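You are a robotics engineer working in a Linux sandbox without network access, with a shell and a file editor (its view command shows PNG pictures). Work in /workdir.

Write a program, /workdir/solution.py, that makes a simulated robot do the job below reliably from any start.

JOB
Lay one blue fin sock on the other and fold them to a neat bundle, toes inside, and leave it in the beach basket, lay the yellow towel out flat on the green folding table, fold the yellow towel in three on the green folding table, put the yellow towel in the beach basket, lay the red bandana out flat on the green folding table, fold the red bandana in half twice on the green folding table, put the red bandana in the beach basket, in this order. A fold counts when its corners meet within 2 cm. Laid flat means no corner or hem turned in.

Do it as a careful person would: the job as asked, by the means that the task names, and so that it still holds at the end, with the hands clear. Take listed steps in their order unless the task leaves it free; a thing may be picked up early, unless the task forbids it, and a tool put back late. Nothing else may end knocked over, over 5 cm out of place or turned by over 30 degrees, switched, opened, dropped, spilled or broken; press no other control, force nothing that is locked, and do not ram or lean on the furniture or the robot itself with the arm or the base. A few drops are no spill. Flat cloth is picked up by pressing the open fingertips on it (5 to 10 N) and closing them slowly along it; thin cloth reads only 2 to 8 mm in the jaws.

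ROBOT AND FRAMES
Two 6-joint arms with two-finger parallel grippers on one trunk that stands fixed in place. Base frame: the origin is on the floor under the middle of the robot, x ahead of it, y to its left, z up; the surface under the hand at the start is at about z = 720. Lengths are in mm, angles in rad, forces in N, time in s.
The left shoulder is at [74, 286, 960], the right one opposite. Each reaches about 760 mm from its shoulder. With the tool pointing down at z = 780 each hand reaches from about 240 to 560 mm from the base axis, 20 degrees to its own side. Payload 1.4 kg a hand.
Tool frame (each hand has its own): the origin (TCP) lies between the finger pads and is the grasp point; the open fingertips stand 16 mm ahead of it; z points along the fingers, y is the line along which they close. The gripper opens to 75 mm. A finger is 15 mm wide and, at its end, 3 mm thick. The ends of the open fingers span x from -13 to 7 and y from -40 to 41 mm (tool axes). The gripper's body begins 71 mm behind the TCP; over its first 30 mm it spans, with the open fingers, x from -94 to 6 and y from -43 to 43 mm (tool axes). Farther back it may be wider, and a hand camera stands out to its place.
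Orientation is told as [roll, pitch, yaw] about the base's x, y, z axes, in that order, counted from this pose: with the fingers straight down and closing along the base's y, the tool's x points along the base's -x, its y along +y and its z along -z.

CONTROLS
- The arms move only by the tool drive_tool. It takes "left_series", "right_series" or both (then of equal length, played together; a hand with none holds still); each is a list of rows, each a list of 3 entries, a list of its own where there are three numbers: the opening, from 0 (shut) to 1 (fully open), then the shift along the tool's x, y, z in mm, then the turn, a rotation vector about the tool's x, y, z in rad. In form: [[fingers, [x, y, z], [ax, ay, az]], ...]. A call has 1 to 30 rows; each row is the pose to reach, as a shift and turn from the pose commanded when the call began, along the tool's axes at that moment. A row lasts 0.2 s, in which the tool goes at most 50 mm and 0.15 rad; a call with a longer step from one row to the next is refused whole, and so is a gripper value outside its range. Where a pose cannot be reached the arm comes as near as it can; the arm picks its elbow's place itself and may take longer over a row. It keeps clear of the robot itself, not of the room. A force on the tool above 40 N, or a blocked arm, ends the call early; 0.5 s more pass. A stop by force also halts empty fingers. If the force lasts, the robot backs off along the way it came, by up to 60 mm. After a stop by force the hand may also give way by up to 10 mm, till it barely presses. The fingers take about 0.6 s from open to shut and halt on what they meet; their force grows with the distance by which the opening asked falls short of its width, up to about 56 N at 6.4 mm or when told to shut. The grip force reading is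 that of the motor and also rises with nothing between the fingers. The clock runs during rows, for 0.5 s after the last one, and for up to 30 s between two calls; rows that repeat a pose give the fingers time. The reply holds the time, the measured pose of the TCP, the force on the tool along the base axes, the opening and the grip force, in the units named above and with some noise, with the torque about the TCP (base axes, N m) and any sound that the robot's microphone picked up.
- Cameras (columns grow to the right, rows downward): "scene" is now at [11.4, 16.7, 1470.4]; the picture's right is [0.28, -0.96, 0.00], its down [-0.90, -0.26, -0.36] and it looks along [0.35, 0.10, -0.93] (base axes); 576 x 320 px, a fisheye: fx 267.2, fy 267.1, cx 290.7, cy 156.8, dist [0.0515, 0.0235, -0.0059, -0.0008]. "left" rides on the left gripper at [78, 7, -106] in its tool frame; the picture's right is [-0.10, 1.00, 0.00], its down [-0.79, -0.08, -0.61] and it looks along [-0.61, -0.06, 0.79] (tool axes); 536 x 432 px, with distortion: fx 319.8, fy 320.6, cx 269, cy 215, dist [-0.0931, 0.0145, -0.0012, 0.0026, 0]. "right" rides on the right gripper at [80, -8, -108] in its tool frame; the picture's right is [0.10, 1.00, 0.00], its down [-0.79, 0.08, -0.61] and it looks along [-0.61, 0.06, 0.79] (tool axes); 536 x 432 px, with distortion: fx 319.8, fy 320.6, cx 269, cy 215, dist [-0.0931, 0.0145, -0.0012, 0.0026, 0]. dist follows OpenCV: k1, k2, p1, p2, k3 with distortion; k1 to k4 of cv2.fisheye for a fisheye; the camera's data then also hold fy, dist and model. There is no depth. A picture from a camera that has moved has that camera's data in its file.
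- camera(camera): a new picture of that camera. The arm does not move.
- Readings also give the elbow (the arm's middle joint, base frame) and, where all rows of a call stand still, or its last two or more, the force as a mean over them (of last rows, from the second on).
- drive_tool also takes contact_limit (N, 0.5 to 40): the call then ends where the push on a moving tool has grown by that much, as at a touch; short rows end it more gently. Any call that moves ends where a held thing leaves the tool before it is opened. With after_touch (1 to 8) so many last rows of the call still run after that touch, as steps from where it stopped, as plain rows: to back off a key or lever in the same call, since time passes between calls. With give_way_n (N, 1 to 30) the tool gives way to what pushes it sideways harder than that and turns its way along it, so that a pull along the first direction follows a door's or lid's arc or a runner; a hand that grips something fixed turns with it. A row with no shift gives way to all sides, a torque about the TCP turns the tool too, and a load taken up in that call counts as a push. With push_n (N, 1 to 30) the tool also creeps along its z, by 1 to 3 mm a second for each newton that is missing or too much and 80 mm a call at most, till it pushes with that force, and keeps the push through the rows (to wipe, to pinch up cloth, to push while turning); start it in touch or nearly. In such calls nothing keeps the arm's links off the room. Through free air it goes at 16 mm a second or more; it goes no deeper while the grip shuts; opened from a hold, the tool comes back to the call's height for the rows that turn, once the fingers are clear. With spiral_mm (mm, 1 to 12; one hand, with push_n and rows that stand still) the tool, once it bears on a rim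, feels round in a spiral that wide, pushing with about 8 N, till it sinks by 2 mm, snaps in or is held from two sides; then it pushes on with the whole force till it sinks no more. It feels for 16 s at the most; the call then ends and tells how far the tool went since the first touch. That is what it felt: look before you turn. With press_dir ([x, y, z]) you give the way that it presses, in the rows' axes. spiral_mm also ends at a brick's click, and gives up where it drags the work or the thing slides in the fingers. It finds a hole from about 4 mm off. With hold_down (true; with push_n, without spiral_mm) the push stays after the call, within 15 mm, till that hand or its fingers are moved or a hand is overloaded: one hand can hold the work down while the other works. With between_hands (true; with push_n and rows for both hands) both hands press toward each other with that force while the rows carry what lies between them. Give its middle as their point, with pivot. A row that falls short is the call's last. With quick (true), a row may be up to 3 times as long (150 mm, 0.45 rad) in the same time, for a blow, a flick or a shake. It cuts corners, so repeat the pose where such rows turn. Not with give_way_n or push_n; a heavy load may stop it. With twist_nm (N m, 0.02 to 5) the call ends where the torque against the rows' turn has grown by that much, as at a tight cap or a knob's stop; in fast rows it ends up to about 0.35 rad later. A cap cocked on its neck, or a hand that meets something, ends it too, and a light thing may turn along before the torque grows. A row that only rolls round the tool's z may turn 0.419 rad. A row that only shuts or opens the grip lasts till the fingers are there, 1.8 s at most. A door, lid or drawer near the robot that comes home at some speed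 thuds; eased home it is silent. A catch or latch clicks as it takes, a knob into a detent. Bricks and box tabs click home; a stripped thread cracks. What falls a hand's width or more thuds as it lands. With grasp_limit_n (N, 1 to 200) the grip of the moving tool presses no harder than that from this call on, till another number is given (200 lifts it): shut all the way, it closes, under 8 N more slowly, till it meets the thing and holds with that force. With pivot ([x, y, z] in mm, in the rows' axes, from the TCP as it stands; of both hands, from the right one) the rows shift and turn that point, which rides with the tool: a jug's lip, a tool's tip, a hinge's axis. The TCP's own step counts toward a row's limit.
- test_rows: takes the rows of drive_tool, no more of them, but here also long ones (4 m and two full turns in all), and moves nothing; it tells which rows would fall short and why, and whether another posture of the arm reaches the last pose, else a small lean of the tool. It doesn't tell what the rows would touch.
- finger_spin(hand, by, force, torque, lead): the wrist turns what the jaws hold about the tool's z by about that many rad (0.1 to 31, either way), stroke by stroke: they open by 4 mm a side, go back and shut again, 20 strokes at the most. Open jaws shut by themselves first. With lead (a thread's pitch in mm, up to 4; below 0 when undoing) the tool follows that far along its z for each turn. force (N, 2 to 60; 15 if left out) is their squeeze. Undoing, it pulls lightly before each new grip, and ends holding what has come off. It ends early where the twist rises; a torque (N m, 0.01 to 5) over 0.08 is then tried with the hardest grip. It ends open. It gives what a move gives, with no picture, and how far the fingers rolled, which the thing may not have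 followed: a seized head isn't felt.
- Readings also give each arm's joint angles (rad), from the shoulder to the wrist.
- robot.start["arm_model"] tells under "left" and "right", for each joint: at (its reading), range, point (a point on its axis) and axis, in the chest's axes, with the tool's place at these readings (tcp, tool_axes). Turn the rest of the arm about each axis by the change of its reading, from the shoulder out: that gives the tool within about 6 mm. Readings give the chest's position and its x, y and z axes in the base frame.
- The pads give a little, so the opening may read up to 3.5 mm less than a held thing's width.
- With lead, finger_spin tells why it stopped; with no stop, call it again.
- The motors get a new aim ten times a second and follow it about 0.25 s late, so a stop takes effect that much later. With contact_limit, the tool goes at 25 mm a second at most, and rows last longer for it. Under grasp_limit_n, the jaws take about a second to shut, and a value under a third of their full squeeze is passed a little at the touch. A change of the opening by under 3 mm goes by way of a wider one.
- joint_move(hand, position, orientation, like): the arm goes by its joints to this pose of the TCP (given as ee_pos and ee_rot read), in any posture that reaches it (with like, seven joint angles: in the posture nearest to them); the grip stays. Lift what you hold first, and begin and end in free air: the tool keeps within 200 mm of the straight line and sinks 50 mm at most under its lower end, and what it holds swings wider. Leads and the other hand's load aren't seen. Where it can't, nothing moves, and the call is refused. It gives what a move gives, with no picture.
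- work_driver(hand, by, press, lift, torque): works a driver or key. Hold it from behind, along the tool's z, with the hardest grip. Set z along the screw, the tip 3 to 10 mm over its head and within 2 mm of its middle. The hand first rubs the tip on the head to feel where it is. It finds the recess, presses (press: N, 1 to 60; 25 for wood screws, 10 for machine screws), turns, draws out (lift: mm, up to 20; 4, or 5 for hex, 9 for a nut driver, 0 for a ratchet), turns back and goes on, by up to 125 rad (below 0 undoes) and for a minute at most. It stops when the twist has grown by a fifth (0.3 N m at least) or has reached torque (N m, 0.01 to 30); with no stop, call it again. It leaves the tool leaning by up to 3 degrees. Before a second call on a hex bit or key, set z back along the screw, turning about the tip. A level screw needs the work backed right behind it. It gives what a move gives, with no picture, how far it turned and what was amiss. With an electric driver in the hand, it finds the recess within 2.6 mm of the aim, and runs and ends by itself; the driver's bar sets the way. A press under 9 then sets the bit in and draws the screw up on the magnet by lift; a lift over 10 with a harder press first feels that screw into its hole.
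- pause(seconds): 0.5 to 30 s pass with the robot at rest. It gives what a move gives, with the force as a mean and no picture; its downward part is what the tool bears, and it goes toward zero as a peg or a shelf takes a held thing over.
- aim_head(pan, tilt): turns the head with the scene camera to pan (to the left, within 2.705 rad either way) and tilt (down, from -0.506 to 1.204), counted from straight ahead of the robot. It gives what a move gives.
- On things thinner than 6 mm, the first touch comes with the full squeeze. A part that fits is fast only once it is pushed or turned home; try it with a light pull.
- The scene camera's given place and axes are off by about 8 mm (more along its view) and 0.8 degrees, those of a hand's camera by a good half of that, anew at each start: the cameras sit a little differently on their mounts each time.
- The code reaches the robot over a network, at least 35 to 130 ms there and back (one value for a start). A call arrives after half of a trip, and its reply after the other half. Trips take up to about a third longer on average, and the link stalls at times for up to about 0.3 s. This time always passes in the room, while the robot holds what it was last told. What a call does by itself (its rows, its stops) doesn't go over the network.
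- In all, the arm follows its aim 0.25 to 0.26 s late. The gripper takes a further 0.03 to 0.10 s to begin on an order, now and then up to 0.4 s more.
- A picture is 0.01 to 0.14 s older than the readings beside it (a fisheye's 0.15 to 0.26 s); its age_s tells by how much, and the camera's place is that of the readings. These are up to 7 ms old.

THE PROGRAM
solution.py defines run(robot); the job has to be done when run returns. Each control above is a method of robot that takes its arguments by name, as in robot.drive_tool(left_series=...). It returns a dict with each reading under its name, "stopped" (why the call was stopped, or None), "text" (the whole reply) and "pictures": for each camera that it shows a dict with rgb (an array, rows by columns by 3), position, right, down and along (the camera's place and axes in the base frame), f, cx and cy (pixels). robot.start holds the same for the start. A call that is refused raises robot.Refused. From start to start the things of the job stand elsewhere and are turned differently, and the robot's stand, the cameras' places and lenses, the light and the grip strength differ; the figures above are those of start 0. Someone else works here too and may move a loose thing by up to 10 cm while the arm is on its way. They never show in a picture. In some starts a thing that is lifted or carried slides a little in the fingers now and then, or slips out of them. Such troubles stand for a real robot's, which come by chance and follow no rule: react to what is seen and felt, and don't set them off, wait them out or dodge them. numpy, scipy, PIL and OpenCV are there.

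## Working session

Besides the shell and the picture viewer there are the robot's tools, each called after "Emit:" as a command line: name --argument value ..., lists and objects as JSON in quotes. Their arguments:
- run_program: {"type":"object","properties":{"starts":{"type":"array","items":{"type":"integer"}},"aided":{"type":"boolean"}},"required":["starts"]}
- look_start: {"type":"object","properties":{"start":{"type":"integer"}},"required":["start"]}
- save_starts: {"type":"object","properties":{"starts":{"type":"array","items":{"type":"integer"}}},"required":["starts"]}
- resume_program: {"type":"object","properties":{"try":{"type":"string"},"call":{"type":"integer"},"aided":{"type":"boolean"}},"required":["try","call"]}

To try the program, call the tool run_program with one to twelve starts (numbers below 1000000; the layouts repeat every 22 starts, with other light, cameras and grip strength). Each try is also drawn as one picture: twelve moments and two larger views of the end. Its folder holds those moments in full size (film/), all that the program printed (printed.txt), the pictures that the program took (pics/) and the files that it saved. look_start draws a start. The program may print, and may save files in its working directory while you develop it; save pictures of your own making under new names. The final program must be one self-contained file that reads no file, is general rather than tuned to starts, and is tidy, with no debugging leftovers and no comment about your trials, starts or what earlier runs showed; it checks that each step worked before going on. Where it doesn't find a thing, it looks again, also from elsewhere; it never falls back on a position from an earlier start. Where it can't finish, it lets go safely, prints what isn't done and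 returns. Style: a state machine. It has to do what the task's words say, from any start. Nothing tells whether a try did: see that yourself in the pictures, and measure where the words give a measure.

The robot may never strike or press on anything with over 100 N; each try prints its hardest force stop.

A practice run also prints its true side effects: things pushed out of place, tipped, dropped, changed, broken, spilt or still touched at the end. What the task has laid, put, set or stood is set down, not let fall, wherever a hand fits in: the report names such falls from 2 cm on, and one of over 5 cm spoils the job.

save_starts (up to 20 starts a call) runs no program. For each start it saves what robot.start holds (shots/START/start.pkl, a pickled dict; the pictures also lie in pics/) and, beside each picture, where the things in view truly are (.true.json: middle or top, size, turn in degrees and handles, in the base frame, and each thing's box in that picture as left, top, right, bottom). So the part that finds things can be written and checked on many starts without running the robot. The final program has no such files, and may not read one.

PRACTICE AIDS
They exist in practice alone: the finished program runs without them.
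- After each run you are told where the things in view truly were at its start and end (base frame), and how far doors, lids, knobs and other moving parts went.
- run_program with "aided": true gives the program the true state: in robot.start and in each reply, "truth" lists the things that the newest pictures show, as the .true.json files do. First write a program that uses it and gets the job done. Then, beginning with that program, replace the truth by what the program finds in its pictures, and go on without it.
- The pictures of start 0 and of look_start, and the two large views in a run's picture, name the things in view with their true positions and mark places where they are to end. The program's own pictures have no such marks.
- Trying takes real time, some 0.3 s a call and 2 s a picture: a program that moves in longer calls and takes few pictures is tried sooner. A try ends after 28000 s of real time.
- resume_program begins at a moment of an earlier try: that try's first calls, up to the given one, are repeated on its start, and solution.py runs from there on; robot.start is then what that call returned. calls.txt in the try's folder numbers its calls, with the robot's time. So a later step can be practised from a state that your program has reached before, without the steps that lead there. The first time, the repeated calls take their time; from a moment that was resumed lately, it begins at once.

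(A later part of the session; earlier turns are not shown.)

```bash
cd /workdir && cat src/h_socks.py src/i_spread.py
```

```text
# ---------------------------------------------------------------- socks: seeing

class Sock:
    """A flat sock: its outline, and two straight limbs that meet at the heel."""

    def __init__(self, patch):
        self.outline, self.centre, self.area = patch.outline, patch.centre, patch.area
        cells = patch.chart.grid[patch.mask]
        axis = np.linalg.eigh(np.cov(cells.T))[1][:, 1]
        run = (cells - patch.centre) @ axis
        limbs = []
        for share in (run / run.max(), run / run.min()):
            way = axis * np.sign(share @ run)
            limb = cells[share > 0.1]
            for _ in range(3):
                back = (limb @ way).max() - limb @ way
                inner, outer = limb[(back > 90) & (back < 135)].mean(0), limb[(back > 15) & (back < 60)].mean(0)
                way = unit(outer - inner)
            back = (limb @ way).max() - limb @ way
            limbs.append(((back < 22).sum(), outer + way * ((limb - outer) @ way).max(), way))
        (_, self.toe, self.foot), (_, self.cuff, self.leg) = sorted(limbs, key=lambda limb: limb[0])
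        self.ankle = cells[abs(run) < 12].mean(0)
        self.length = dist(self.toe, self.ankle) + dist(self.cuff, self.ankle)

    @staticmethod
    def shown_by(patch):
        """Whether a patch is long and narrow like one flat sock."""
        length = Rect.around(patch.outline).size.max()
        return length > 300 and 50 < patch.area / length < 100

    def moved(self, centre, turn=0.0):
        sock = copy.copy(self)
        for name in ("outline", "centre", "toe", "ankle", "cuff"):
            setattr(sock, name, centre + turned(getattr(self, name) - self.centre, turn))
        sock.foot, sock.leg = turned(self.foot, turn), turned(self.leg, turn)
        return sock

    def matched(self, chart, gain):
        """This sock moved to where the cells under it add up to the greatest gain."""
        reach, best = int(0.3 * self.length / chart.step), (-math.inf, None)
        gain = np.pad(np.float32(gain)[::2, ::2], reach, constant_values=-0.5)
        for turn in np.radians(np.arange(-60, 60.1, 2.0)):
            stamp = np.zeros((2 * reach + 1,) * 2, np.float32)
            cv2.fillPoly(stamp, [np.int32(np.round(turned(self.outline - self.centre, turn) / (2 * chart.step) + reach))], 1)
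            _, score, _, cell = cv2.minMaxLoc(cv2.matchTemplate(gain, stamp, cv2.TM_CCORR))
            if score > best[0]:
                best = score, self.moved(chart.low + 2 * chart.step * np.array(cell), turn)
        return best[1]

    def pair(self, chart, mask):
        """The two socks of this shape that together best fill the mask, whether they lie apart or overlap."""
        gain = np.where(mask, 1.0, -1.0 * chart.seen)
        socks = [self.matched(chart, gain)]
        for _ in range(3):
            socks = [socks[-1], self.matched(chart, np.where(mask & chart.polygon(socks[-1].outline), 0.05, gain))]
        return socks

    def point(self, share):
        """The point of the middle line at this share of the way from toe to cuff."""
        marks = [0.0, dist(self.toe, self.ankle) / self.length, 1.0]
        return np.array([np.interp(share, marks, c) for c in np.transpose([self.toe, self.ankle, self.cuff])])

    def ends(self):
        """The spots at the toe and at the cuff."""
        return Spot(self.toe, -self.foot, 46.0, slack=0.6), Spot(self.cuff, -self.leg, 42.0, slack=0.6)
# ---------------------------------------------------------------- handling cloth

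HANG_HEIGHT = 620.0
FOLD_ARC = ((0.12, 30), (0.35, 55), (0.6, 55), (0.85, 28), (1.0, 8))
# How much deeper each try of a pinch goes, and how far the hand rolls onto its outer finger for it.
PINCH_TRIES = ((0.0, 0.04), (8.0, 0.09), (18.0, 0.0))
LAYER_TRIES = ((0.0, 0.11), (0.0, 0.17), (6.0, 0.08), (10.0, 0.14), (10.0, 0.22))


def trailing(length, run):
    """(way gone, height) of a hand that lays a hanging cloth so that its end trails behind and does not tuck under."""
    lead = min(150.0, 0.35 * run)
    return [(0.0, length + 20), (0.3 * lead, length - 15), (lead, length - 0.5 * lead),
            ((lead + run) / 2, 0.42 * (length - 0.5 * lead)), (run - 25, 22.0), (run, 6.0)]


def rumpling(cells, flow, first, second):
    """How much two hands at these places push and shear, rather than pull, a cloth whose cells are to go these ways."""
    offsets = cells - np.array([first, second])[:, None]
    ahead, aside = (offsets * flow).sum(-1), (offsets * perp(flow)).sum(-1)
    load = abs(aside.mean(1)).max() / (dist(first, second) + 1)
    return (0.5 + load) * (np.clip(ahead, 0, None)**2 + 0.4 * aside**2).min(0).mean()


class Handler:
    """Finds, takes and carries one kind of cloth."""

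    def __init__(self, bench, fabric):
        self.bench, self.rig, self.fabric = bench, bench.rig, fabric
        self.chart = None

    def find(self):
        """The patches of this cloth on the table, largest first, from a view that shows them whole if any does."""
        bench, views = self.bench, []
        for wide, pan in ((False, 0.0), (True, 0.0), (True, 0.5), (True, -0.5)):
            bench.park(wide=wide)
            chart = bench.overview(pan)
            patches = chart.patches(self.fabric.colour, 3000, bench.on_table(chart))
            views.append((min((patch.real.mean() for patch in patches), default=-1.0), patches))
            if views[-1][0] > 0.97:
                break
        patches = max(views, key=lambda view: view[0])[1]
        if not patches:
            raise Setback(f"the {self.fabric.name} is not in view")
        self.chart = patches[0].chart
        return patches

    def closer(self, hand, spot):
        """The spot as the hand's own camera sees it."""
        chart = self.bench.close_look(hand, spot.point)
        point = spot.sighted(chart.patches(self.fabric.colour, 600))
        if point is None:
            raise Setback(f"the {self.fabric.name} is not where it was seen")
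        note("closer", hand, spot.point, point - spot.point, level=2)  # dbg
        show("close", chart, [], [point], self.fabric.colour)  # dbg
        return spot.shifted(point - spot.point)

    def left_behind(self, hand, spot):
        """Whether a layer of cloth still lies at the spot that this hand has lifted."""
        chart = self.bench.close_look(hand, spot.point, radius=40.0)
        offsets = chart.grid - spot.point
        tip = (abs(offsets @ spot.inward - 12) < 8) & (abs(offsets @ perp(spot.inward)) < 8) & chart.seen
        note("  behind", hand, tip.sum(), (chart.mask(self.fabric.colour) & tip).sum())  # dbg
        return (chart.mask(self.fabric.colour) & tip).sum() > 0.35 * max(tip.sum(), 60)

    def take(self, grips, steady=0.0, layered=False, dip=0.0):
        """Pinches the spots and lifts them a little; tells how far inside each spot the cloth is held.

        With steady, the inner finger keeps still, so that the rest of the cloth stays in place.
        With layered, the pinch is repeated until it has the lowest layer too.
        """
        bench, rig = self.bench, self.rig
        bench.travel({hand: altered(grip.pose, height=HOVER, gap=70) for hand, grip in grips.items()})
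        spots, bites = {hand: grip.spot for hand, grip in grips.items()}, {}
        for deeper, roll in LAYER_TRIES if layered else PINCH_TRIES:
            spots = {hand: self.closer(hand, spot) for hand, spot in spots.items()}
            poses = {hand: spot.pose(grips[hand].pose, deeper, dip + roll) for hand, spot in spots.items()}
            halves = {hand: pose[GAP] / 2 * spots[hand].closing(pose) for hand, pose in poses.items()}
            bites.update({hand: (spot.depth + deeper) * spot.inward for hand, spot in spots.items()})
            bench.pinch(poses, self.fabric.thickness, {hand: steady * half for hand, half in halves.items()})
            w0 = {h: rig.arms[h].width for h in spots}  # dbg
            lifted = {hand: altered(pose, pose[:2] + (steady + 0.3 * layered) * halves[hand], 45 if layered else 14, gap=0)
                      for hand, pose in poses.items()}
            try:
                rig.move(lifted, speed=110)
            except Setback:
                rig.move(lifted, speed=110)
            note("PINCH", self.fabric.name, deeper, roll, [(poses[h][:2].round(), round(wrap(heading(perp(grips[h].spot.inward)) - poses[h][YAW], math.pi), 2), round(poses[h][TILT], 2), w0[h], rig.arms[h].width, nearest(self.fabric.colour, rig.arms[h].tip())) for h in spots])  # dbg
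            partial = [hand for hand in spots if layered and rig.arms[hand].holds() and self.left_behind(hand, spots[hand])]
            if partial:
                shots(rig, partial)  # dbg
                rig.move({hand: altered(lifted[hand], poses[hand][:2] + halves[hand], 9 + self.fabric.thickness)
                          for hand in partial}, speed=110)
                bench.smooth_out({hand: -spots[hand].inward for hand in partial})
            spots = {hand: spot for hand, spot in spots.items() if not rig.arms[hand].holds()}
            if not spots:
                return bites
            rig.move({hand: altered(poses[hand], height=HOVER, gap=70) for hand in spots})
        raise Setback(f"the pinch missed the {self.fabric.name}")

    def check_held(self, hands):
        if not all(self.rig.arms[hand].holds() for hand in hands):
            raise Setback(f"the {self.fabric.name} slipped out of the fingers")

    def hanging_length(self, hands):
        """How far the cloth reaches down from the hands."""
        x, y, z = np.mean([self.rig.arms[hand].tip() for hand in hands], axis=0)
        view = self.rig.look_from_head()
        ys, zs = np.meshgrid(y + np.arange(-260, 260, 4.0), np.arange(z, TABLE_Z, -4.0))
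        where = view.pixels(np.stack([np.full_like(ys, x), ys, zs], -1)).astype(np.float32)
        cloth = shrunk(coloured(cv2.remap(view.image, where, None, cv2.INTER_LINEAR), self.fabric.colour), 1)
        parts = pieces(grown(cloth, 4), 300)
        if not parts:
            raise Setback(f"the {self.fabric.name} does not hang from the hands")
        return z - zs[parts[0] & cloth].min() + 4


class SheetHandler(Handler):
    """Lays out and folds the towel or the bandana."""

    def __init__(self, bench, fabric):
        super().__init__(bench, fabric)
        self.released, self.known, self.shunned, self.slides = [], [], [], 0
        self.variant = dict(splay=0.0, low=8.0, brush=0.0)  # dbg
        self.chance = np.random.default_rng(0)

    def look(self):
        sheet = Sheet(self.find()[0], self.fabric)
        show(self.fabric.name, sheet.patch.chart, [], [sheet.patch.outline[sheet.hems > 0.5][::4] + 8 * sheet.patch.normals[sheet.hems > 0.5][::4], [c.point for c, f in sheet.corners if f > 0.5]], self.fabric.colour)  # dbg
        return sheet

    def both(self, steps, **pace):
        """Takes both hands through a list of wishes."""
        self.rig.move(clear_path(steps, {hand: self.rig.pose(hand) for hand in HANDS}), **pace)

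    def trail(self, grip, worth):
        """Hangs the cloth from one hand and draws it out across the table, so that a corner comes last."""
        rig, hand, middle = self.rig, grip.hand, self.bench.middle
        self.take({hand: grip})
        held = rig.pose(hand)
        rig.move({hand: [altered(held, height=HOVER), poise(hand, [max(held[X], 300), held[Y]], 260, held[YAW]),
                         poise(hand, (480, middle), HANG_HEIGHT)]})
        length = min(self.hanging_length([hand]), math.hypot(*self.fabric.sides) - 15)
        start, end = np.array([500, middle - 210 * SIDE[hand]]), np.array([330, middle + 250 * SIDE[hand]])
        note("length", length, lowest(self.fabric.colour, rig), level=2)  # dbg
        path = [poise(hand, start + along * unit(end - start), height)
                for along, height in trailing(length, dist(start, end))]
        rig.move({hand: path[:4]}, speed=380, turn_rate=1.6, quick=True)
        rig.move({hand: path[4:]}, speed=170)
        self.bench.release([hand])
        self.released, self.known = [end], [(end, worth), (end + length * unit(start - end), 0.7)]

    def laying_finish(self, left, right):
        """Where two hands hold the cloth up abreast, and by how much they turn for that."""
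        swing = wrap(math.pi / 2 - heading(left.point - right.point))
        if abs(swing) > 1.2:
            return []
        return [(self.aloft() + [0, SIDE[hand] * dist(left.point, right.point) / 2],
                 swing + wrap(-heading(spot.inward) - swing, math.pi)) for hand, spot in zip(HANDS, (left, right))]

    def aloft(self):
        return np.array([450.0, self.bench.middle])

    def abreast(self, grips, x, height, span):
        """The wishes of two hands that hold the cloth up square to the robot."""
        return {hand: (np.array([x, self.bench.middle + SIDE[hand] * span / 2]), height,
                       grip.pose[YAW] + grip.turn
                       - SIDE[hand] * self.variant["splay"] * (height < 40)  # dbg
                       , np.array([max(0.0, height - 40) / 430, -SIDE[hand] * np.clip((340 - span) / 300, 0, 0.5)]))
                for hand, grip in grips.items()}

    def plan_hoist(self, grips):
        left, right = (grips[hand].pose[:2] for hand in HANDS)
        centre, span, swing = (left + right) / 2, dist(left, right), wrap(math.pi / 2 - heading(left - right))
        steps = [{hand: (centre + share * (self.aloft() - centre) + turned(grip.pose[:2] - centre, share * swing) * (1 - 20 / span),
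                         height, grip.pose[YAW] + share * grip.turn, (1 - share) * lean_of(grip.pose))
                  for hand, grip in grips.items()}
                 for share, height in ((0.0, HOVER), (0.12, 150), (0.3, 270), (0.55, 370), (0.8, 460), (1.0, 530))]
        steps[-1] = self.abreast(grips, self.aloft()[0], 530, span - 20)
        hoist = clear_path(steps, {hand: grip.pose for hand, grip in grips.items()})
        clear_path([self.abreast(grips, x, height, span - 20) for x, height in ((670, 450), (460, 220), (self.bench.near + 40, 8))],
                   {hand: hoist[hand][-1] for hand in HANDS})
        return hoist

    def tauten(self, grips):
        """Draws the hands apart till the cloth holds them back, and tells how far apart they then are."""
        rig = self.rig
        span = dist(*(rig.pose(hand)[:2] for hand in HANDS))
        for asked in np.arange(span + 20, 1.15 * math.hypot(*self.fabric.sides), 18):
            self.both([self.abreast(grips, self.aloft()[0], 530, asked)])
            self.check_held(HANDS)
            span = dist(*(arm.tip() for arm in rig.arms.values()))
            if asked - span > 13:
                break
        return span

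    def swing_out(self, grips, span, length):
        """Swings the hanging cloth away from the robot and draws it back, so that its hem lands trailing."""
        end, high = np.clip(625 - length, self.bench.near + 40, 310), min(length + 40, 540)
        self.both([self.abreast(grips, 440, max(0.75 * high, self.rig.pose("left")[Z] - TABLE_Z - 20), span - 12),
                   self.abreast(grips, 360, high, span - 12)], speed=330, turn_rate=1.0, quick=True)
        marks = [(440, high), (570, high), (670, high), (620, high - 25)]
        marks += list(zip((535, 460, 390), np.linspace(high - 25, max(0.2 * length, length - 270), 4)[1:]))
        self.rig.sweep(clear_path([self.abreast(grips, *mark, span - 12) for mark in marks],
                                  {hand: self.rig.pose(hand) for hand in HANDS}))
        self.both([self.abreast(grips, end + 45, 25, span - 3), self.abreast(grips, end, 8.0, span - 3)], speed=160)
        self.check_held(HANDS)

    def spread(self, grips, hoist):
        """Hangs the cloth taut between both hands and lays it out, again if its far corners do not land free."""
        rig, bench = self.rig, self.bench
        self.take(grips)
        rig.move(hoist, turn_rate=0.7)
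        span = self.tauten(grips)
        length, tries = self.hanging_length(HANDS), 1
        note("taut", span, [(rig.arms[h].width, nearest(self.fabric.colour, rig.arms[h].tip())) for h in HANDS], "length", length, lowest(self.fabric.colour, rig), "flip", [int(turned(g.spot.inward, g.turn)[0] < 0) for g in grips.values()], list(self.variant.values()))  # dbg
        for held, hanging in (self.fabric.sides, self.fabric.sides[::-1]):
            if 0.8 * held < span < 1.04 * held and length > 0.8 * hanging:
                length, tries = min(length, hanging - 10), 3
        for attempt in range(tries):
            self.swing_out(grips, span, length)
            if attempt + 1 < tries:
                chart = bench.overview()
                sheets = [Sheet(patch, self.fabric) for patch in chart.patches(self.fabric.colour, 3000, bench.on_table(chart))]
                note("  lay", [round(f, 2) for c, f in sheets[0].corners]); show("held", chart, [], [], self.fabric.colour)  # dbg
                if sum(freedom > 0.5 for sheet in sheets for _, freedom in sheet.corners) >= 2:
                    break
        self.released = [rig.pose(hand)[:2] for hand in HANDS]
        rig.snapshot("left")  # dbg
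        bench.release(HANDS, away={hand: self.variant["brush"] * unit([-1, SIDE[hand]]) for hand in HANDS})

    def rated_holds(self, sheet):
        """The sheet's holds, their worth amended by what the last handling showed."""
        holds = sheet.holds()
        points = [hold for hold in holds if hold.spot.pointed]
        for place, worth in self.known:
            hold = min(points, key=lambda hold: dist(hold.point, place), default=None)
            if hold and dist(hold.point, place) < 90:
                hold.worth = max(hold.worth, 0.6 * worth)
        for hold in holds:
            hold.worth *= 0.4**sum(dist(hold.point, place) < 45 for place in self.shunned)
        return holds

    def ranked_pairs(self, sheet, holds):
        pairs = []
        for pair in itertools.combinations(holds, 2):
            again = all(any(dist(hold.point, place) < 55 for place in self.released) for hold in pair)
            pairs.append((sheet.promise(*pair) * self.chance.uniform(0.85, 1.15) * (0.4 if again else 1.0), pair))
        least = 0.04 if self.released else 0.5
        return sorted((pair for pair in pairs if pair[0] > least), key=lambda pair: -pair[0])[:40]

    def plan_spread(self, pair):
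        for grips in itertools.islice(two_hand_grips(pair[0].spot, pair[1].spot, self.laying_finish), 3):
            try:
                return grips, self.plan_hoist(grips)
            except Setback:
                continue
        return None

    def improve(self, sheet):
        """Picks the cloth up by its most promising holds and lays it out anew, or first turns them to the hands."""
        holds = self.rated_holds(sheet)
        pairs = self.ranked_pairs(sheet, holds)
        for promise, pair in pairs + [(0.0, None)] * bool(pairs):
            if promise < 0.6 * pairs[0][0] and self.slides < 2 and sheet.openness() > 0.42:
                self.slides += 1
                return self.present(sheet.patch, *(hold.point for hold in pairs[0][1]))
            plan = pair and self.plan_spread(pair)
            if plan:
                note("pair", promise, pairs[0][0], [round(h.worth, 2) for h in pair], [np.r_[g.pose[:2].round(), g.pose[3:5], g.turn] for g in plan[0].values()])  # dbg
                self.shunned += [hold.point for hold in pair]
                self.spread(*plan)
                worths = {hold.spot: hold.worth for hold in pair}
                self.known = [(place, worths[plan[0][hand].spot]) for hand, place in zip(HANDS, self.released)]
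                self.shunned, self.slides = [], 0
                return None
        for hold in sorted(holds, key=lambda hold: -hold.worth):
            grip = one_hand_grip(hold.spot)
            if grip:
                note("single", hold.worth, grip.hand, grip.pose[[0, 1, 3, 4]])  # dbg
                self.shunned.append(hold.point)
                self.trail(grip, hold.worth)
                self.shunned, self.slides = [], 0
                return None
        raise Setback(f"the {self.fabric.name} lies out of reach")

    # -- sliding

    def present(self, patch, first, second):
        """Slides the cloth to the middle of the table, turned so that these two points lie abreast."""
        turn = wrap(math.pi / 2 - heading(first - second), math.pi)
        ring, between = (turned(points - patch.centre, turn) for points in (patch.outline, (first + second) / 2))
        nearest_x = np.clip(600 - np.ptp(ring[:, 0]), self.bench.near + 42, 290)
        self.slide(patch, np.array([nearest_x - ring[:, 0].min(), self.bench.middle - between[1]]), turn)

    def plan_slide(self, patch, goal, turn):
        """Paths for two hands that press on the cloth where they least rumple it, and take it along; None if there are none."""
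        chart, shares = patch.chart, np.linspace(0, 1, 9)
        cells, inner = (chart.grid[mask] - patch.centre for mask in (patch.mask, chart.depth(patch.mask) > 40))
        if not len(inner):
            return None
        rays = [direction(angle) for angle in np.arange(0, 2 * math.pi, math.pi / 8)]
        arms = np.unique([share * inner[np.argmax(inner @ ray - narrow * abs(inner @ perp(ray)))] // 8 * 8 + 4
                          for ray in rays for share, narrow in ((1.0, 0.0), (1.0, 3.0), (0.7, 3.0))], axis=0)
        options = []
        for hand in HANDS:
            paths = [(arm, [poise(hand, patch.centre + done * (goal - patch.centre) + turned(arm, done * turn),
                                  self.fabric.thickness / 2, (done - 0.5) * turn) for done in shares]) for arm in arms]
            options.append([(arm, path, np.array([pose_balls(hand, pose) for pose in path])) for arm, path in paths
                            if all(pose is not None and dist(lean_of(pose), 0) < 0.75 for pose in path)])
        flow = unit(turned(goal - patch.centre, -turn / 2) + turn * perp(cells[::37]))
        for left, right in sorted(itertools.product(*options), key=lambda pair: rumpling(cells[::37], flow, pair[0][0], pair[1][0])):
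            if balls_gap(left[2], right[2]).min() > ARMS_APART:
                return {hand: [altered(pose, gap=55) for pose in option[1]] for hand, option in zip(HANDS, (left, right))}
        return None

    def slide(self, patch, goal, turn):
        """Slides the lying cloth under the fingertips so that its centre comes to the goal, or as near as they get it."""
        for shift, twist in ((1.0, 1.0), (1.0, 0.6), (1.0, 0.3), (0.5, 0.3), (1.0, 0.0)):
            aim = patch.centre + shift * (goal - patch.centre)
            paths = self.plan_slide(patch, aim, twist * turn)
            if paths:
                break
        else:
            raise Setback(f"the {self.fabric.name} cannot be slid from where it lies")
        note("slide", patch.centre, goal, turn, shift, twist, [np.r_[p[0][:2], p[-1][:2]].round() for p in paths.values()])  # dbg
        self.bench.slide(paths, self.fabric.thickness)

        def moved(place):
            return aim + turned(place - patch.centre, twist * turn)

        self.released, self.shunned = list(map(moved, self.released)), list(map(moved, self.shunned))
        self.known = [(moved(place), worth) for place, worth in self.known]
```

```bash
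cd /workdir && cat src/j_socks.py src/k_fold.py dev/common.py dev/debug.py dev/build.py
```

```text
CARRY_ARC = ((0.0, 0.4), (0.25, 1.0), (0.8, 1.0), (1.0, 0.5), (1.0, 0.0))


class SockHandler(Handler):
    """Pairs and folds the socks and puts them away."""

    def __init__(self, bench):
        super().__init__(bench, SOCKS)
        self.lower = None

    def look(self):
        """Finds the sock that is to lie below, and tells those ends of the other that do not lie on it yet."""
        patches = self.find()
        if self.lower is None:
            single = [patch for patch in patches if Sock.shown_by(patch)]
            if not single:
                raise Setback("no sock lies flat by itself")
            self.lower = Sock(max(single, key=lambda patch: patch.real.mean()))
        chart, mask = self.chart, np.any([patch.mask for patch in patches], axis=0)
        upper, self.lower = sorted(self.lower.pair(chart, mask), key=lambda sock: sock.centre @ (self.lower.foot + self.lower.leg))
        beside = shrunk(mask & ~chart.polygon(self.lower.outline), 11 / chart.step)
        cells, astray = chart.grid[grown(beside, 11 / chart.step)], {}
        for index, end in enumerate(upper.ends()):
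            close = cells[dist(cells, end.point) < 75]
            if len(close) * chart.step**2 > 1000:
                tip = close[close @ end.inward < (close @ end.inward).min() + 35].mean(0)
                inward = unit(unit(cells[dist(cells, tip) < 90].mean(0) - tip) + end.inward)
                astray[index] = Spot(tip + ((close - tip) @ inward).min() * inward, inward, end.depth, end.slack)
        show("socks", chart, [upper.outline, self.lower.outline], [[s.point for s in astray.values()], [s.point + 40 * s.inward for s in astray.values()]], "blue")  # dbg
        note("SOCKS", [round(p.area) for p in patches], dist(upper.toe, self.lower.toe), dist(upper.cuff, self.lower.cuff), list(astray))  # dbg
        return astray

    def awkwardness(self, shift):
        """How hard it is to get at both ends of the lower sock once it is shifted so."""
        spots = [spot.shifted(shift) for spot in self.lower.ends()]
        grips = [one_hand_grip(spot) if spot.point[0] > self.bench.near + 20 else None for spot in spots]
        return sum(100.0 if grip is None else grip.cost for grip in grips) + 0.5 * shift.any()

    def carry_end(self, spot, goal, height):
        """Takes a sock by the end at this spot, so high over the table, to lie as the goal does."""
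        turn, plans = wrap(heading(goal.inward) - heading(spot.inward)), []
        for hand in HANDS:
            for cost, pose in spot.options(hand):
                start, end = (place.point + spot.depth * place.inward for place in (spot, goal))
                path = [poise(hand, start + share * (end - start) + 0.35 * up**2 * (height - 15) * goal.inward, 14 + up * height,
                              pose[YAW] + share * turn, lean_of(pose)) for share, up in CARRY_ARC]
                if all(step is not None for step in path):
                    strain = max(abs(path[-1][YAW] - pose[YAW] - turn), dist(lean_of(path[-1]), 0))
                    plans.append((Grip(hand, spot, pose, cost + strain), path))
        if not plans:
            raise Setback("the socks lie out of reach")
        grip, path = min(plans, key=lambda plan: plan[0].cost)
        self.take({grip.hand: grip}, 1.0)
        self.rig.move({grip.hand: path}, speed=130)
        self.check_held([grip.hand])
        self.bench.smooth_out({grip.hand: -goal.inward}, sweep=25)

    def stack(self, astray):
        """Draws the lower sock into reach if need be, else lays the other's cuff on its cuff, else toe on toe."""
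        cuff = self.lower.ends()[1]
        shift = min((run * unit(cuff.point - self.lower.centre) for run in range(0, 240, 30)), key=self.awkwardness)
        if shift.any():
            self.carry_end(cuff, cuff.shifted(shift), 0.0)
        else:
            self.carry_end(astray[max(astray)], self.lower.ends()[max(astray)], V["lift"])

    def turn_over(self, spot, target, level):
        """Folds the end at this spot over, so that its tip comes to lie at the target, on cloth this high."""
        way = unit(target - spot.point)
        turn = 2 * wrap(heading(way) - heading(spot.inward))
        onward = turned(spot.inward, turn)
        grip = one_hand_grip(spot)
        if grip is None:
            raise Setback("the socks lie out of reach")
        hand = grip.hand
        self.take({hand: grip}, 0.7, dip=0.07)
        pose = self.rig.pose(hand)
        stroke = target - (spot.depth - 10) * onward - pose[:2]
        self.rig.move({hand: [poise(hand, pose[:2] + share * stroke, level + rise, pose[YAW] + share * turn,
                                    (1 - share) * lean_of(pose)) for share, rise in FOLD_ARC]}, speed=110)
        self.check_held([hand])
        self.bench.smooth_out({hand: onward}, sweep=20)
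        shots(self.rig, [hand])  # dbg
# ---------------------------------------------------------------- folding towel and bandana

# The way of a hand through a fold: share of the stroke, of the arc's height, of the hand's turn and of its extra tilt.
FLIP = ((0.04, 0.17, 0.0, 0.3), (0.14, 0.57, 0.05, 0.8), (0.3, 1.0, 0.3, 1.0), (0.45, 1.0, 0.55, 1.0),
        (0.6, 1.0, 0.8, 1.0), (0.8, 0.62, 1.0, 0.7), (0.93, 0.2, 1.0, 0.3), (1.0, 0.0, 1.0, 0.0))
FLIP_TILT = 0.5


def hem_corners(box, depth, patch=None):
    """The corners of a cloth that fills this box, counter-clockwise, fitted to its outline if that is given."""
    points = box.corners()
    corners = [HemCorner(points[i], unit([points[i - 1] - points[i], points[i - 3] - points[i]]), depth) for i in range(4)]
    for corner in corners:
        point = corner.sighted([patch]) if patch else None
        corner.point = (corner.point if point is None else point) + 4 * corner.inward
    return corners


class Fold:
    """Two corners that are to be turned over, by a share of the way to the two opposite ones."""

    def __init__(self, corners, way, share, level):
        first = min(range(4), key=lambda i: (corners[i].point + corners[i - 1].point) @ way)
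        self.level, self.targets = level, {}
        for held, other in ((corners[first], corners[first - 3]), (corners[first - 1], corners[first - 2])):
            stroke = other.point - held.point
            along, back = sorted(other.sides, key=lambda side: abs(side @ stroke))
            self.targets[held] = held.point + share * stroke, along, -back

    def path(self, grips, starts, bites):
        """The path on which the hands, holding so far inside their corners, turn them over onto the targets."""
        steps = [{} for _ in FLIP]
        for hand, grip in grips.items():
            start, (point, along, way) = starts[hand], self.targets[grip.spot]
            across, back = sorted(grip.spot.sides, key=lambda side: side @ way)
            end = point + (bites[hand] @ across - V["stretch"]) * along - (bites[hand] @ back - V["over"]) * way
            turn = wrap(heading(way) + heading(back) - heading(grip.spot.inward) - heading(grip.spot.closing(start)))
            arc = min(V["H"], 0.45 * dist(end, start[:2]))
            for wishes, (gone, up, swung, nod) in zip(steps, FLIP):
                yaw = start[YAW] + swung * turn
                wishes[hand] = (start[:2] + gone * (end - start[:2]) + V["slack"] * math.sin(math.pi * swung) * along,
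                                max(self.level + V["low"] + up * arc, (1 - 2 * gone) * (start[Z] - TABLE_Z)), yaw,
                                (start[TILT] + V["bump"] * nod) * direction(yaw))
        return clear_path(steps, starts), steps

    def plan(self):
        """The least strained grips, each hand leaning toward the other, and their strain; no grips if none will do."""
        pairs, best = [], (math.inf, None)
        for spots in itertools.permutations(self.targets):
            pairs += itertools.product(*([Grip(hand, spot, pose, cost - 0.5 * abs(pose[TILT]) + abs(pose[TILT] - FLIP_TILT))
                                          for cost, pose in spot.options(hand, (FLIP_TILT,))
                                          if direction(pose[YAW]) @ self.targets[spot][1] > 0]
                                         for hand, spot in zip(HANDS, spots)))
        for pair in sorted(pairs, key=lambda pair: pair[0].cost + pair[1].cost)[:4]:
            grips = dict(zip(HANDS, pair))
            try:
                path, steps = self.path(grips, {hand: grip.pose for hand, grip in grips.items()},
                                        {hand: grip.spot.depth * grip.spot.inward for hand, grip in grips.items()})
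            except Setback:
                continue
            strain = max(max(abs(pose[YAW] - wishes[hand][2]), 0.6 * dist(lean_of(pose), wishes[hand][3]))
                         for hand in HANDS for pose, wishes in zip(path[hand], steps))
            if strain < best[0] and balls_gap(pair[0].balls, pair[1].balls).min() > ARMS_APART:
                best = strain, grips
        return best


class Folder(SheetHandler):
    """Folds the towel or the bandana and puts it away."""

    def flip(self, fold, grips):
        rig = self.rig
        bites = self.take(grips, V["steady"], fold.level > self.fabric.thickness)
        rig.move(fold.path(grips, {hand: rig.pose(hand) for hand in HANDS}, bites)[0], 130, 0.8)
        note("arrived", [(rig.arms[h].width, (rig.arms[h].tip() - rig.pose(h)[:3]).round(), rig.pose(h)[3:6]) for h in HANDS])  # dbg
        self.check_held(HANDS)
        shots(rig)  # dbg
        self.bench.smooth_out({hand: unit(fold.targets[grip.spot][2] - fold.targets[grip.spot][1]) for hand, grip in grips.items()})
        shots(rig)  # dbg
import debug, traceback, pickle
START=int(os.getcwd().split('start')[-1].split('_')[0]) if 'start' in os.getcwd() else -1
def corners(name): return np.array(debug.truth(name)[0]['own_corners'])
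def snap(b,name,pan=0.0):
    c=b.overview(pan); show(name,c,[],[np.array(t['own_corners']) for k in('yellow','red','blue') for t in debug.truth(k) or []]); return c
def setup(robot):
    b=Bench(Rig(robot)); f=f'/workdir/dev/cache/{START}.pkl'
    if os.path.exists(f):
        b.rig.mounts,E,b.table,b.basket=pickle.load(open(f,'rb')); b.table=Rect(*b.table); b.basket=Rect(*b.basket)
        for h,a in b.rig.arms.items(): a.errors=E[h]; a.resync()
        b.park()
    else:
        b.survey(); b.calibrate(); b.survey()
        pickle.dump((b.rig.mounts,{h:a.errors for h,a in b.rig.arms.items()},*[(r.centre,r.angle,r.size) for r in (b.table,b.basket)]),open(f,'wb'))
    return b
def toss(b,xy,to=None,h=None,z=0):
    to=b.basket.centre-[70,0] if to is None else to
    h=h or ('right' if b.basket.centre[1]<0 else 'left'); p=stance(h,xy,z,gap=60); b.travel({h:altered(p,height=60)}); b.rig.move({h:altered(p,height=z-6)},speed=120); b.rig.play({h:[altered(p,height=z-6,gap=0)]})
    q=stance(h,to,250); b.rig.move({h:[altered(p,height=250,gap=0),q,stance(h,to,60)]},speed=240); b.rig.move({h:altered(b.rig.pose(h),gap=60)})
def run(robot):
    robot=debug.Proxy(robot)
    try: experiment(robot)
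    except Exception: note(traceback.format_exc()[-600:].replace('\n',' | ').replace('  ','').replace('^','').replace('~',''))
    note('real',debug.time.time()-debug.S['t0'])
def letgo(b):
    rig=b.rig
    hs=[h for h in HANDS if rig.pose(h)[GAP]<1]
    if hs:
        if max(rig.pose(h)[2] for h in hs)>760: rig.move({h:poise(h,[np.clip(rig.pose(h)[0]-0.4*(rig.pose(h)[2]-720),260,520),rig.pose(h)[1]],25,rig.pose(h)[3]) for h in hs})
        b.release(hs)
def quad(s):
    return np.array([min((c.point for c,f in s.corners),key=lambda c:dist(c,p)) for p in Rect.around(s.patch.outline).corners()])
def choice(P,i,j,share,twist=-0.5,bite=33.):
    o={0:1,1:0,2:3,3:2} if {i,j} in({0,3},{1,2}) else {0:3,3:0,1:2,2:1}
    return [Spot(P[k],unit(P[k-1]-P[k])+unit(P[(k+1)%4]-P[k]),bite,0.55,True) for k in(i,j)],[P[k]+share*(P[o[k]]-P[k]) for k in (i,j)],twist
def report(sp,tag):
    fab=sp.fabric; s=sp.look(); C=corners(fab.colour); R=Rect.around(s.patch.outline)
    note(tag,'open',debug.truth(fab.colour)[0]['lies_open'],'flat',s.flat(),[round(f,2) for c,f in s.corners],dist(C,np.roll(C,1,0)).round(),R.size.round(),s.patch.area/R.size.prod(),*([C] if s.flat() or 'FOLD' in tag else []))
    return s
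def photo(b,xy):
    h='left' if xy[1]>0 else 'right'; b.park([OTHER[h]]); b.travel({h:b.viewpoint(h,np.array(xy[:2]),150)}); b.rig.snapshot(h)
def popq():
    import json
    L=open('/workdir/dev/queue.txt').read().split('\n'); open('/workdir/dev/queue.txt','w').write('\n'.join(L[1:])); open('variant.txt','w').write(L[0]); return eval('dict('+L[0]+')')
from debug import PICS
V.update(stretch=0,over=0,H=103,slack=8,bump=0.4,t0=0.5,low=7,sweep=35,bite1=(33,45),bite2=(44,56),steady=1,shots=1)
def top(sp,tag):
    s=sp.look(); t=debug.truth(sp.fabric.colour)[0]; C=np.array(t['own_corners']); note(tag,C,t['lies_open'],t['top_z'],Rect.around(s.patch.outline).size)
    ch=Chart(sp.rig.look_from_head(),s.patch.centre-[200,270],s.patch.centre+[200,270],1.0); PICS.append(debug.draw(ch,[],[None,None,C])[...,::-1]); return s
def flush():
    o=[cv2.resize(p,(315,232),interpolation=cv2.INTER_AREA) for p in PICS]; PICS.clear()
    while len(o)%5: o.append(o[0]*0)
    if o: cv2.imwrite('row%03d.png'%debug.S['n'],np.vstack([np.hstack(o[i:i+5]) for i in range(0,len(o),5)])[...,::-1])
def squeeze(rig,s):
    for a in rig.arms.values(): a.shut=s
"""development aids: log file, annotated pictures, robot proxy"""
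import os, time, pickle, numpy as np, cv2
np.set_printoptions(suppress=True, precision=2, linewidth=220)
S = dict(n=0, t=0.0, truth={}, k=0, live=False, t0=time.time(), log=[], quiet=False)
def note(*a, level=1):
    line = '[%d %.0fs] ' % (S['n'], S['t']) + ' '.join(('%.2f' % x) if isinstance(x, (float, np.floating)) else str(x).replace('\n', '') for x in a)
    if not S['live']:
        if level < 2 and not S['quiet']: print(line)
        return
    open('full.txt', 'a').write(line + '\n')
    if level < 2: open('log.txt', 'a').write(line + '\n')
COL = [(255, 0, 255), (255, 255, 0), (0, 140, 255), (255, 255, 255), (0, 0, 0), (0, 255, 0)]
def draw(chart, lines=(), points=(), size=None, text=''):
    im = (chart.image * 130).clip(0, 255).astype('u1')[..., ::-1].copy()
    im[~chart.seen] = im[~chart.seen] // 2 + np.array([50, 0, 50], 'u1')
    k = chart.step if size is None else size / max(im.shape[:2])
    im = cv2.resize(im, None, fx=k, fy=k, interpolation=cv2.INTER_LINEAR)
    P = lambda p: np.round((chart.cells(np.asarray(p, float)[..., :2]) + 0.5) * k - 0.5).astype(np.int32)
    for i, l in enumerate(lines):
        if l is not None and len(l): cv2.polylines(im, [P(l)], True, COL[i % 6], 1)
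    for i, p in enumerate(points):
        if p is not None and len(p):
            for q in np.atleast_2d(p): cv2.circle(im, tuple(int(v) for v in P(q)), 3, COL[i % 6], -1)
    im = np.ascontiguousarray(im.transpose(1, 0, 2)[::-1, ::-1])
    cv2.putText(im, text, (3, 16), 0, 0.55, (255, 255, 255), 1, cv2.LINE_AA)
    return im
def own(name):
    t = truth(name)
    return np.array(t[0]['own_corners']) if t else np.zeros((0, 3))
def nearest(name, p):
    c = own(name)
    if not len(c): return None
    d = np.linalg.norm(c - p, axis=1); return '#%d:%.0f' % (d.argmin(), d.min())
def lowest(name, rig):
    c = own(name)
    return round(max(a.tip()[2] for a in rig.arms.values()) - c[:, 2].min()) if len(c) else None
def show(name, chart, lines=(), points=(), colour=None):
    points = list(points) + [None] * (2 - len(points)) + [own(colour)]
    if not S['live']:
        S['last'] = draw(chart, lines, points, text=name); return
    os.makedirs('dbg', exist_ok=True); S['k'] += 1
    cv2.imwrite('dbg/%03d_%04d_%s.jpg' % (S['k'], S['n'], name.replace(' ', '_')), draw(chart, lines, points, text='%d %s' % (S['n'], name)))
def truth(name):
    return S['truth'].get(name)
class Proxy:
    def __init__(self, robot, n=0):
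        self.r = robot; self.start = robot.start; self.Refused = robot.Refused; S['live'] = True; S['n'] = n; self.last = robot.start
        self.eat(robot.start)
    def eat(self, r):
        if 'time' in r: S['t'] = r['time']; self.last = r
        T = {}
        for t in r.get('truth', []) or []:
            if 'own_corners' in t: T.setdefault(t['name'].split()[0], []).append(t)
        S['truth'].update(T)
    def __getattr__(self, name):
        def f(**kw):
            r = getattr(self.r, name)(**kw); S['n'] += 1; self.eat(r)
            if r.get('stopped'): note('STOPPED', r['stopped'])
            if name == 'camera':
                os.makedirs('meta', exist_ok=True)
                c = kw['camera']
                pickle.dump(dict(camera=c, picture=r['pictures'][c], truth=r.get('truth'),
                                 reply={k: v for k, v in self.last.items() if k not in ('pictures', 'text', 'truth')}), open('meta/%04d.pkl' % S['n'], 'wb'))
            else:
                extra = [l for l in r['text'].split('\n') if not l.startswith(('left_', 'right_', 'chest', 'head', 'time', 'stop', 'left joints allow', 'right joints allow'))]
                if extra: note('TEXT', extra)
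            return r
        return f
V={}
PICS=[]
def shots(rig,hs=('left','right')):
    if V.get('shots'):
        for h in hs: PICS.append(rig.snapshot(h).rgb[20:330,60:480])
"""build.py [exp file] -> solution.py with debugging (and dev/prog.py);  build.py final -> clean solution.py"""
import sys, glob, re
src = '\n\n'.join(open(f).read().rstrip('\n') + '\n' for f in sorted(glob.glob('/workdir/src/*.py')))
open('/workdir/dev/prog.py', 'w').write(src)
if len(sys.argv) > 1:
    if sys.argv[1] == 'final':
        out = ''.join(l for l in src.splitlines(True) if not l.rstrip().endswith('# dbg'))
    else:
        out = "import os\nos.environ['OMP_NUM_THREADS']=os.environ['OPENBLAS_NUM_THREADS']='1'\nimport sys; sys.path.insert(0,'/workdir/dev')\n" + src + '\n\n' + open('/workdir/dev/common.py').read() + open(sys.argv[1]).read()
    compile(out, 'solution.py', 'exec'); open('/workdir/solution.py', 'w').write(out)
```

```bash
cd /workdir && cat dev/exp19.py; echo ------; cat dev/exp20.py; echo ------; cat dev/exp21.py; echo -----; cat dev/exp18.py; echo ----; cat dev/exp17.py; echo; cat dev/show.py dev/seq.py dev/lg dev/off.py dev/ed.py; ls; ls runs* | tail -20; df -h . | tail -1
```

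```text
def at(sp):
    s=sp.look(); R=Rect.around(s.patch.outline); note('AT',R.centre,R.angle,R.size,debug.truth(sp.fabric.colour)[0]['top_z']); return s,R
def dofold(sp,s,way,share,level,bite):
    f=Fold(hem_corners(Rect.around(s.patch.outline),bite,s.patch),np.array(way,float),share,level); st,g=f.plan(); note('strain',st); sp.flip(f,g)
def experiment(robot):
    global SLIDE_FORCE
    V.update(steps='t1s2',over=4,sweep=40,sf=3,sh=0.655,x1=490,x2=425); V.update(popq()); SLIDE_FORCE=V['sf']
    b=setup(robot); sp=Folder(b,TOWEL)
    try:
        s,R=at(sp)
        if 't' in V['steps']: sp.slide(s.patch,np.array([V['x1'],10.]),-1.57-R.angle); top(sp,'TURNED'); s,R=at(sp)
        if '1' in V['steps']: dofold(sp,s,(1,0),V['sh'],5,38); top(sp,'FOLD1'); s,R=at(sp)
        if 's' in V['steps']: V['shots']=0; sp.slide(s.patch,np.array([V['x2'],0.]),-R.angle); V['shots']=1; top(sp,'SLID'); s,R=at(sp)
        if '2' in V['steps']: dofold(sp,s,(-1,0),1,5,38); top(sp,'FOLD2')
    finally: flush()
------
def experiment(robot):
    V.update(bite=45,z=100,dip=0.08,st=0.5,sweep=12,steps='tsd',iron=0); V.update(popq())
    global PINCH_TRIES
    PINCH_TRIES=((0,V['dip']),(5,0.1))
    b=setup(robot); rig=b.rig; sp=Folder(b,TOWEL); h='right'
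    try:
        if 't' in V['steps']: toss(b,(395,-475),(590,-570),z=6)
        s=sp.look(); R=Rect.around(s.patch.outline)
        if 's' in V['steps']: sp.slide(s.patch,np.array([530.,0]),-0.6-R.angle); s=top(sp,'SLID'); R=Rect.around(s.patch.outline)
        c=min(hem_corners(R,V['bite'],s.patch),key=lambda c:c.point[1])
        g=max((Grip(h,c,p,k) for k,p in c.options(h)),key=lambda g:g.pose[YAW]-5*g.cost); note(g.pose)
        sp.take({h:g},V['st']); p=rig.pose(h)
        def go(marks): rig.move({h:[poise(h,np.array([x,y],float),z,p[YAW]+math.radians(t)) for x,y,z,t in marks]},speed=100)
        def see(): shots(rig,[h]); PICS.append(rig.snapshot('scene').rgb[40:220,270:510]); note(rig.arms[h].width,corners('yellow'))
        z=V['z']; go([(540,-190,25,0),(545,-245,z,0),(545,-330,z,0)]); see(); go([(535,-420,z-20,-10),(500,-490,60,-25)]); see()
        go([(430,-530,40,-45),(320,-535,18,-60)]); b.smooth_out({h:unit([-1,-1])}); shots(rig,[h]); b.park(wide=True)
        PICS.append(rig.snapshot('scene').rgb[60:180,370:530]); t=debug.truth('yellow')[0]; note('IN',t['own_corners'],t['lies_open'],t['top_z']); b.travel({h:b.viewpoint(h,np.array([480.,-460]),300)}); shots(rig,[h])
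    finally: flush()
------
def view(sp,tag):
    P=sp.find(); T=debug.truth('blue'); note(tag,P[0].area,Rect.around(P[0].outline).size,[t['top_z'] for t in T],[t['lies_open'] for t in T])
    c=P[0].centre; ch=Chart(sp.rig.look_from_head(),c-[215,290],c+[215,290],1.0,8); PICS.append(debug.draw(ch,[],[None]+[np.array(t['own_corners']) for t in T])[...,::-1]); return P[0]
def experiment(robot):
    V.update(lift=50 if START in(3,5) else 120)
    b=setup(robot); rig=b.rig; sp=SockHandler(b)
    try:
        for i in range(5):
            a=sp.look()
            if not a: break
            sp.stack(a); p=view(sp,'STACK')
        l=sp.lower; return
        for spot,to,lev in zip(l.ends(),(0.62,0.39),(16,28)):
            for i in range(3):
                if not p.chart.at(p.mask,spot.point+30*spot.inward): break
                sp.turn_over(spot,l.point(to),lev+5*i); p=view(sp,'FOLD')
    finally: flush()
-----
def sling(sp,s):
    b=sp.bench; rig=b.rig; q=sp.quad(s.patch,V['bite']); col=sp.fabric.colour
    if V['mode']=='diag': S=q[0],q[2]
    else:
        l,r=(q[2].point+q[3].point)/2,(q[0].point+q[1].point)/2; S=Spot(l,r-l,V['bite'],0.1),Spot(r,l-r,V['bite'],0.1)
    G=next(two_hand_grips(*S,lambda a,c:[(a.point,0),(c.point,0)])); B=sp.take(G,1.0,True); pin={h:G[h].spot.point+B[h] for h in HANDS}
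    mid=(pin['left']+pin['right'])/2; span=dist(*pin.values()); lean={h:lean_of(rig.pose(h)) for h in HANDS}
    def path(marks): return clear_path([{h:(mid+np.array(o)+k*(pin[h]-mid),z,G[h].pose[YAW],lean[h]+(1-k)*V['lean']*unit(mid-pin[h])) for h in HANDS} for o,k,z in marks],{h:rig.pose(h) for h in HANDS})
    k=V['k']; sag=span/2*math.sqrt(1-k*k); o=np.array(V['to'])
    rig.move(path([(0*o,(1+k)/2,0.6*sag+10),(0*o,k,sag+10),(0*o,k,sag+80)]),speed=120); shots(rig); PICS.append(rig.snapshot('scene').rgb[110:250,195:385]); note('HANG',rig.arms['left'].tip(),sag,corners(col))
    rig.move(path([(o,k,sag+80),(o,k,sag),(o,(1+k)/2+0.05,0.55*sag+5),(o,1,8+V['level'])]),speed=120); shots(rig)
    b.smooth_out({h:-G[h].spot.inward for h in HANDS}); shots(rig)
def experiment(robot):
    V.update(force=8,bite=46,mode='diag',k=0.62,lean=0.6,to=(60,40),level=4,fab='B'); V.update(popq())
    b=setup(robot); sp=Folder(b,BANDANA if V['fab']=='B' else TOWEL)
    try: sling(sp,sp.look()); top(sp,'SLUNG')
    finally: flush()
----
def experiment(robot):
    V.update(prep=0,n=4); V.update(popq())
    b=setup(robot); rig=b.rig; sp=Folder(b,BANDANA); h=V['h']
    try:
        if V['prep']:
            s=sp.look(); c=s.patch.centre; path=[altered(poise(h,c+k*np.array([150,40]),2,0.0),gap=70) for k in np.linspace(0,1,5)]
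            b.travel({h:altered(path[0],height=60)}); b.press({h:path[0]},6,3); rig.move({h:[pressing(h,p,3) for p in path]},speed=80); rig.move({h:altered(path[-1],height=60)}); note('READY')
        rig.snapshot(h); inw=unit(V['inw'])
        for clear,depth,steady,force,roll,tilt in V['list']:
            C=corners('red')[:V['n']]; c=C[C[:,2].argmin(),:2]; V['force']=force; spot=Spot(c,inw,depth,0.1,gap=depth+clear)
            p=spot.options(h,(tilt,))[0][1]; cl=spot.closing(p); p[ROLL]+=roll*np.sign(cl@perp(direction(p[YAW])))
            b.travel({h:altered(p,height=40)},clearance=40); sh=steady*p[GAP]/2*cl
            b.pinch({h:p},2,{h:sh}); w=rig.arms[h].width; L=altered(p,p[:2]+sh,gap=0)
            try: rig.move({h:altered(L,p[:2]+(p[GAP]/2+8)*cl,height=45)},speed=130)
            except Setback as e: note(e)
            shots(rig,[h]); note((clear,depth,steady,force,roll,p[TILT]),w,rig.arms[h].width,C[:,2]-720,corners('red')[:V['n'],2]-720)
            rig.move({h:altered(L,p[:2]+p[GAP]/2*cl,7)},speed=130); sp.smooth_out({h:-inw}); shots(rig,[h]); note('  ',corners('red')[:V['n'],:2]-c)
    finally: flush()

"""show.py n: the rows of the last n runs"""
import sys,cv2,numpy as np,glob,os
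rows=[]
for R in sorted(glob.glob('/workdir/runs/[0-9]*_start*'))[-int(sys.argv[1]):]:
    v=open(R+'/variant.txt').read() if os.path.exists(R+'/variant.txt') else ''
    print(os.path.basename(R),v,flush=True); os.system('/workdir/dev/lg %s/log.txt | grep -v anchor'%R)
    for f in sorted(glob.glob(R+'/row*.png')):
        r=cv2.imread(f); cv2.putText(r,os.path.basename(R)[:3]+' '+v,(3,12),0,0.45,(255,255,255),1,cv2.LINE_AA); rows.append(r)
k=float(sys.argv[2]) if len(sys.argv)>2 else 0.8
if rows: cv2.imwrite('/workdir/tmp/a.png',cv2.resize(np.vstack(rows),None,fx=k,fy=k,interpolation=cv2.INTER_AREA))
"""seq.py width cols run starts... : the looks at the sheets, labelled with the action before"""
import sys,cv2,numpy as np,glob,re,os
w=int(sys.argv[1]); n=int(sys.argv[2]); out=[]
for s in sys.argv[4:]:
    s,_,rng=s.partition(':'); lo,hi=(map(int,rng.split('-')) if rng else (0,99999))
    R=f'/workdir/runs/{sys.argv[3]}_start{s}'; ev=[(int(m[1]),m[2]) for l in open(R+'/log.txt') if (m:=re.match(r'\[(\d+) \d+s\] (pair|single|slide|fold|SETBACK|brush|tug|smooth|shift|stow|lay )',l))]; last=0
    for f in sorted(glob.glob(R+'/dbg/*.jpg')):
        if not re.search('('+os.environ.get('K','towel|bandana')+')'+r'\w*\.jpg',f): continue
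        k=int(f.split('/')[-1].split('_')[1]); a='+'.join(e[:4] for i,e in ev if last<=i<k); last=k
        if not lo<=k<=hi or (not a and out): continue
        im=cv2.imread(f); H,W=im.shape[:2]; im=im[max(0,H-660):H-30,max(0,W//2-440):W//2+340]
        im=cv2.resize(im,(w,int(w*0.8)),interpolation=cv2.INTER_AREA); cv2.putText(im,f'{s} {k} {a}',(3,12),0,0.42,(255,255,255),1,cv2.LINE_AA); out.append(im)
while len(out)%n: out.append(out[0]*0)
cv2.imwrite('/workdir/tmp/a.png',np.vstack([np.hstack(out[i:i+n]) for i in range(0,len(out),n)]))
#!/bin/sh
sed -E 's/array\(//g; s/np\.float64\(//g; s/\.([], ])/\1/g; s/ +/ /g; s/\[ /[/g; s/[(),'"'"']//g' "$@" | cut -c1-${W:-260}
"""offline access to the pictures of a run"""
import sys,glob,pickle,os,numpy as np,cv2
sys.path.insert(0,'/workdir/dev')
import debug
from prog import *
def load(run,cam='scene',lo=0,hi=10**9):
    st=int(run.rstrip('/').split('start')[-1].split('_')[0])
    f=run+'/calib.pkl' if os.path.exists(run+'/calib.pkl') else f'/workdir/dev/cache/{st}.pkl'
    mounts,E,table,basket=pickle.load(open(f,'rb'))
    b=Bench(None); b.table=Rect(*table); b.basket=Rect(*basket)
    for f in sorted(glob.glob(run+'/meta/*.pkl')):
        n=int(f[-8:-4])
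        if not lo<=n<=hi: continue
        m=pickle.load(open(f,'rb'))
        if m['camera'] not in cam: continue
        if 'rgb' not in m['picture']:
            k=sorted(glob.glob(run+'/meta/*.pkl')).index(f)
            pics=sorted([p for p in glob.glob(run+'/pics/*.png') if not os.path.basename(p).startswith('000')],key=lambda p:int(os.path.basename(p).split('_')[0]))
            pics=pics[len(pics)-len(glob.glob(run+'/meta/*.pkl')):]
            m['picture']['rgb']=cv2.imread(pics[k])[...,::-1]
        v=View(m['picture']); v.balance(np.array([90.,132,112])); c=m['camera']
        if c=='scene': v=v.remounted(mounts['scene'])
        else:
            a=Arm(c,m['reply']); a.errors=E[c]; v=hand_view(v,c,a.joints,a.errors,mounts[c]); v.hidden=gripper_mask(v,*a.frame(),a.width)
        T={}
        for t in m['truth'] or []:
            if 'own_corners' in t: T.setdefault(t['name'].split()[0],[]).append(t)
        yield n,v,b,T
def chart(v,b,step=2.0,height=3.0):
    low,_,high,_=b.table.corners(margin=30); return Chart(v,low,high,step,height)
def sheet(ims,cols,w=None):
    if w: ims=[cv2.resize(i,(w,int(i.shape[0]*w/i.shape[1])),interpolation=cv2.INTER_AREA) for i in ims]
    H=max(i.shape[0] for i in ims); W=max(i.shape[1] for i in ims)
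    ims=[np.pad(i,((0,H-i.shape[0]),(0,W-i.shape[1]),(0,0))) for i in ims]
    while len(ims)%cols: ims.append(ims[0]*0)
    cv2.imwrite('/workdir/tmp/a.png',np.vstack([np.hstack(ims[i:i+cols]) for i in range(0,len(ims),cols)]))
def sub(f,*pairs):
    s=open(f).read()
    for a,b in zip(pairs[::2],pairs[1::2]):
        assert s.count(a)>=1,(f,a); s=s.replace(a,b)
    open(f,'w').write(s)

def cut(f,a,b,new):
    s=open(f).read(); i=s.index(a); j=s.index(b,i) if b else len(s); open(f,'w').write(s[:i]+new+s[j:])
dev
pics
runs
shots
solution.py
src
start0
tmp
049_start12
050_start12
051_start12
052_start12
053_start12
054_start0
054_start1
054_start3
054_start4
054_start5
054_start7
055_start0
055_start3
055_start4
055_start5
055_start7
056_start0
056_start3
056_start4
056_start5
/dev/vda        252G  4.2G   77G   6% /
```

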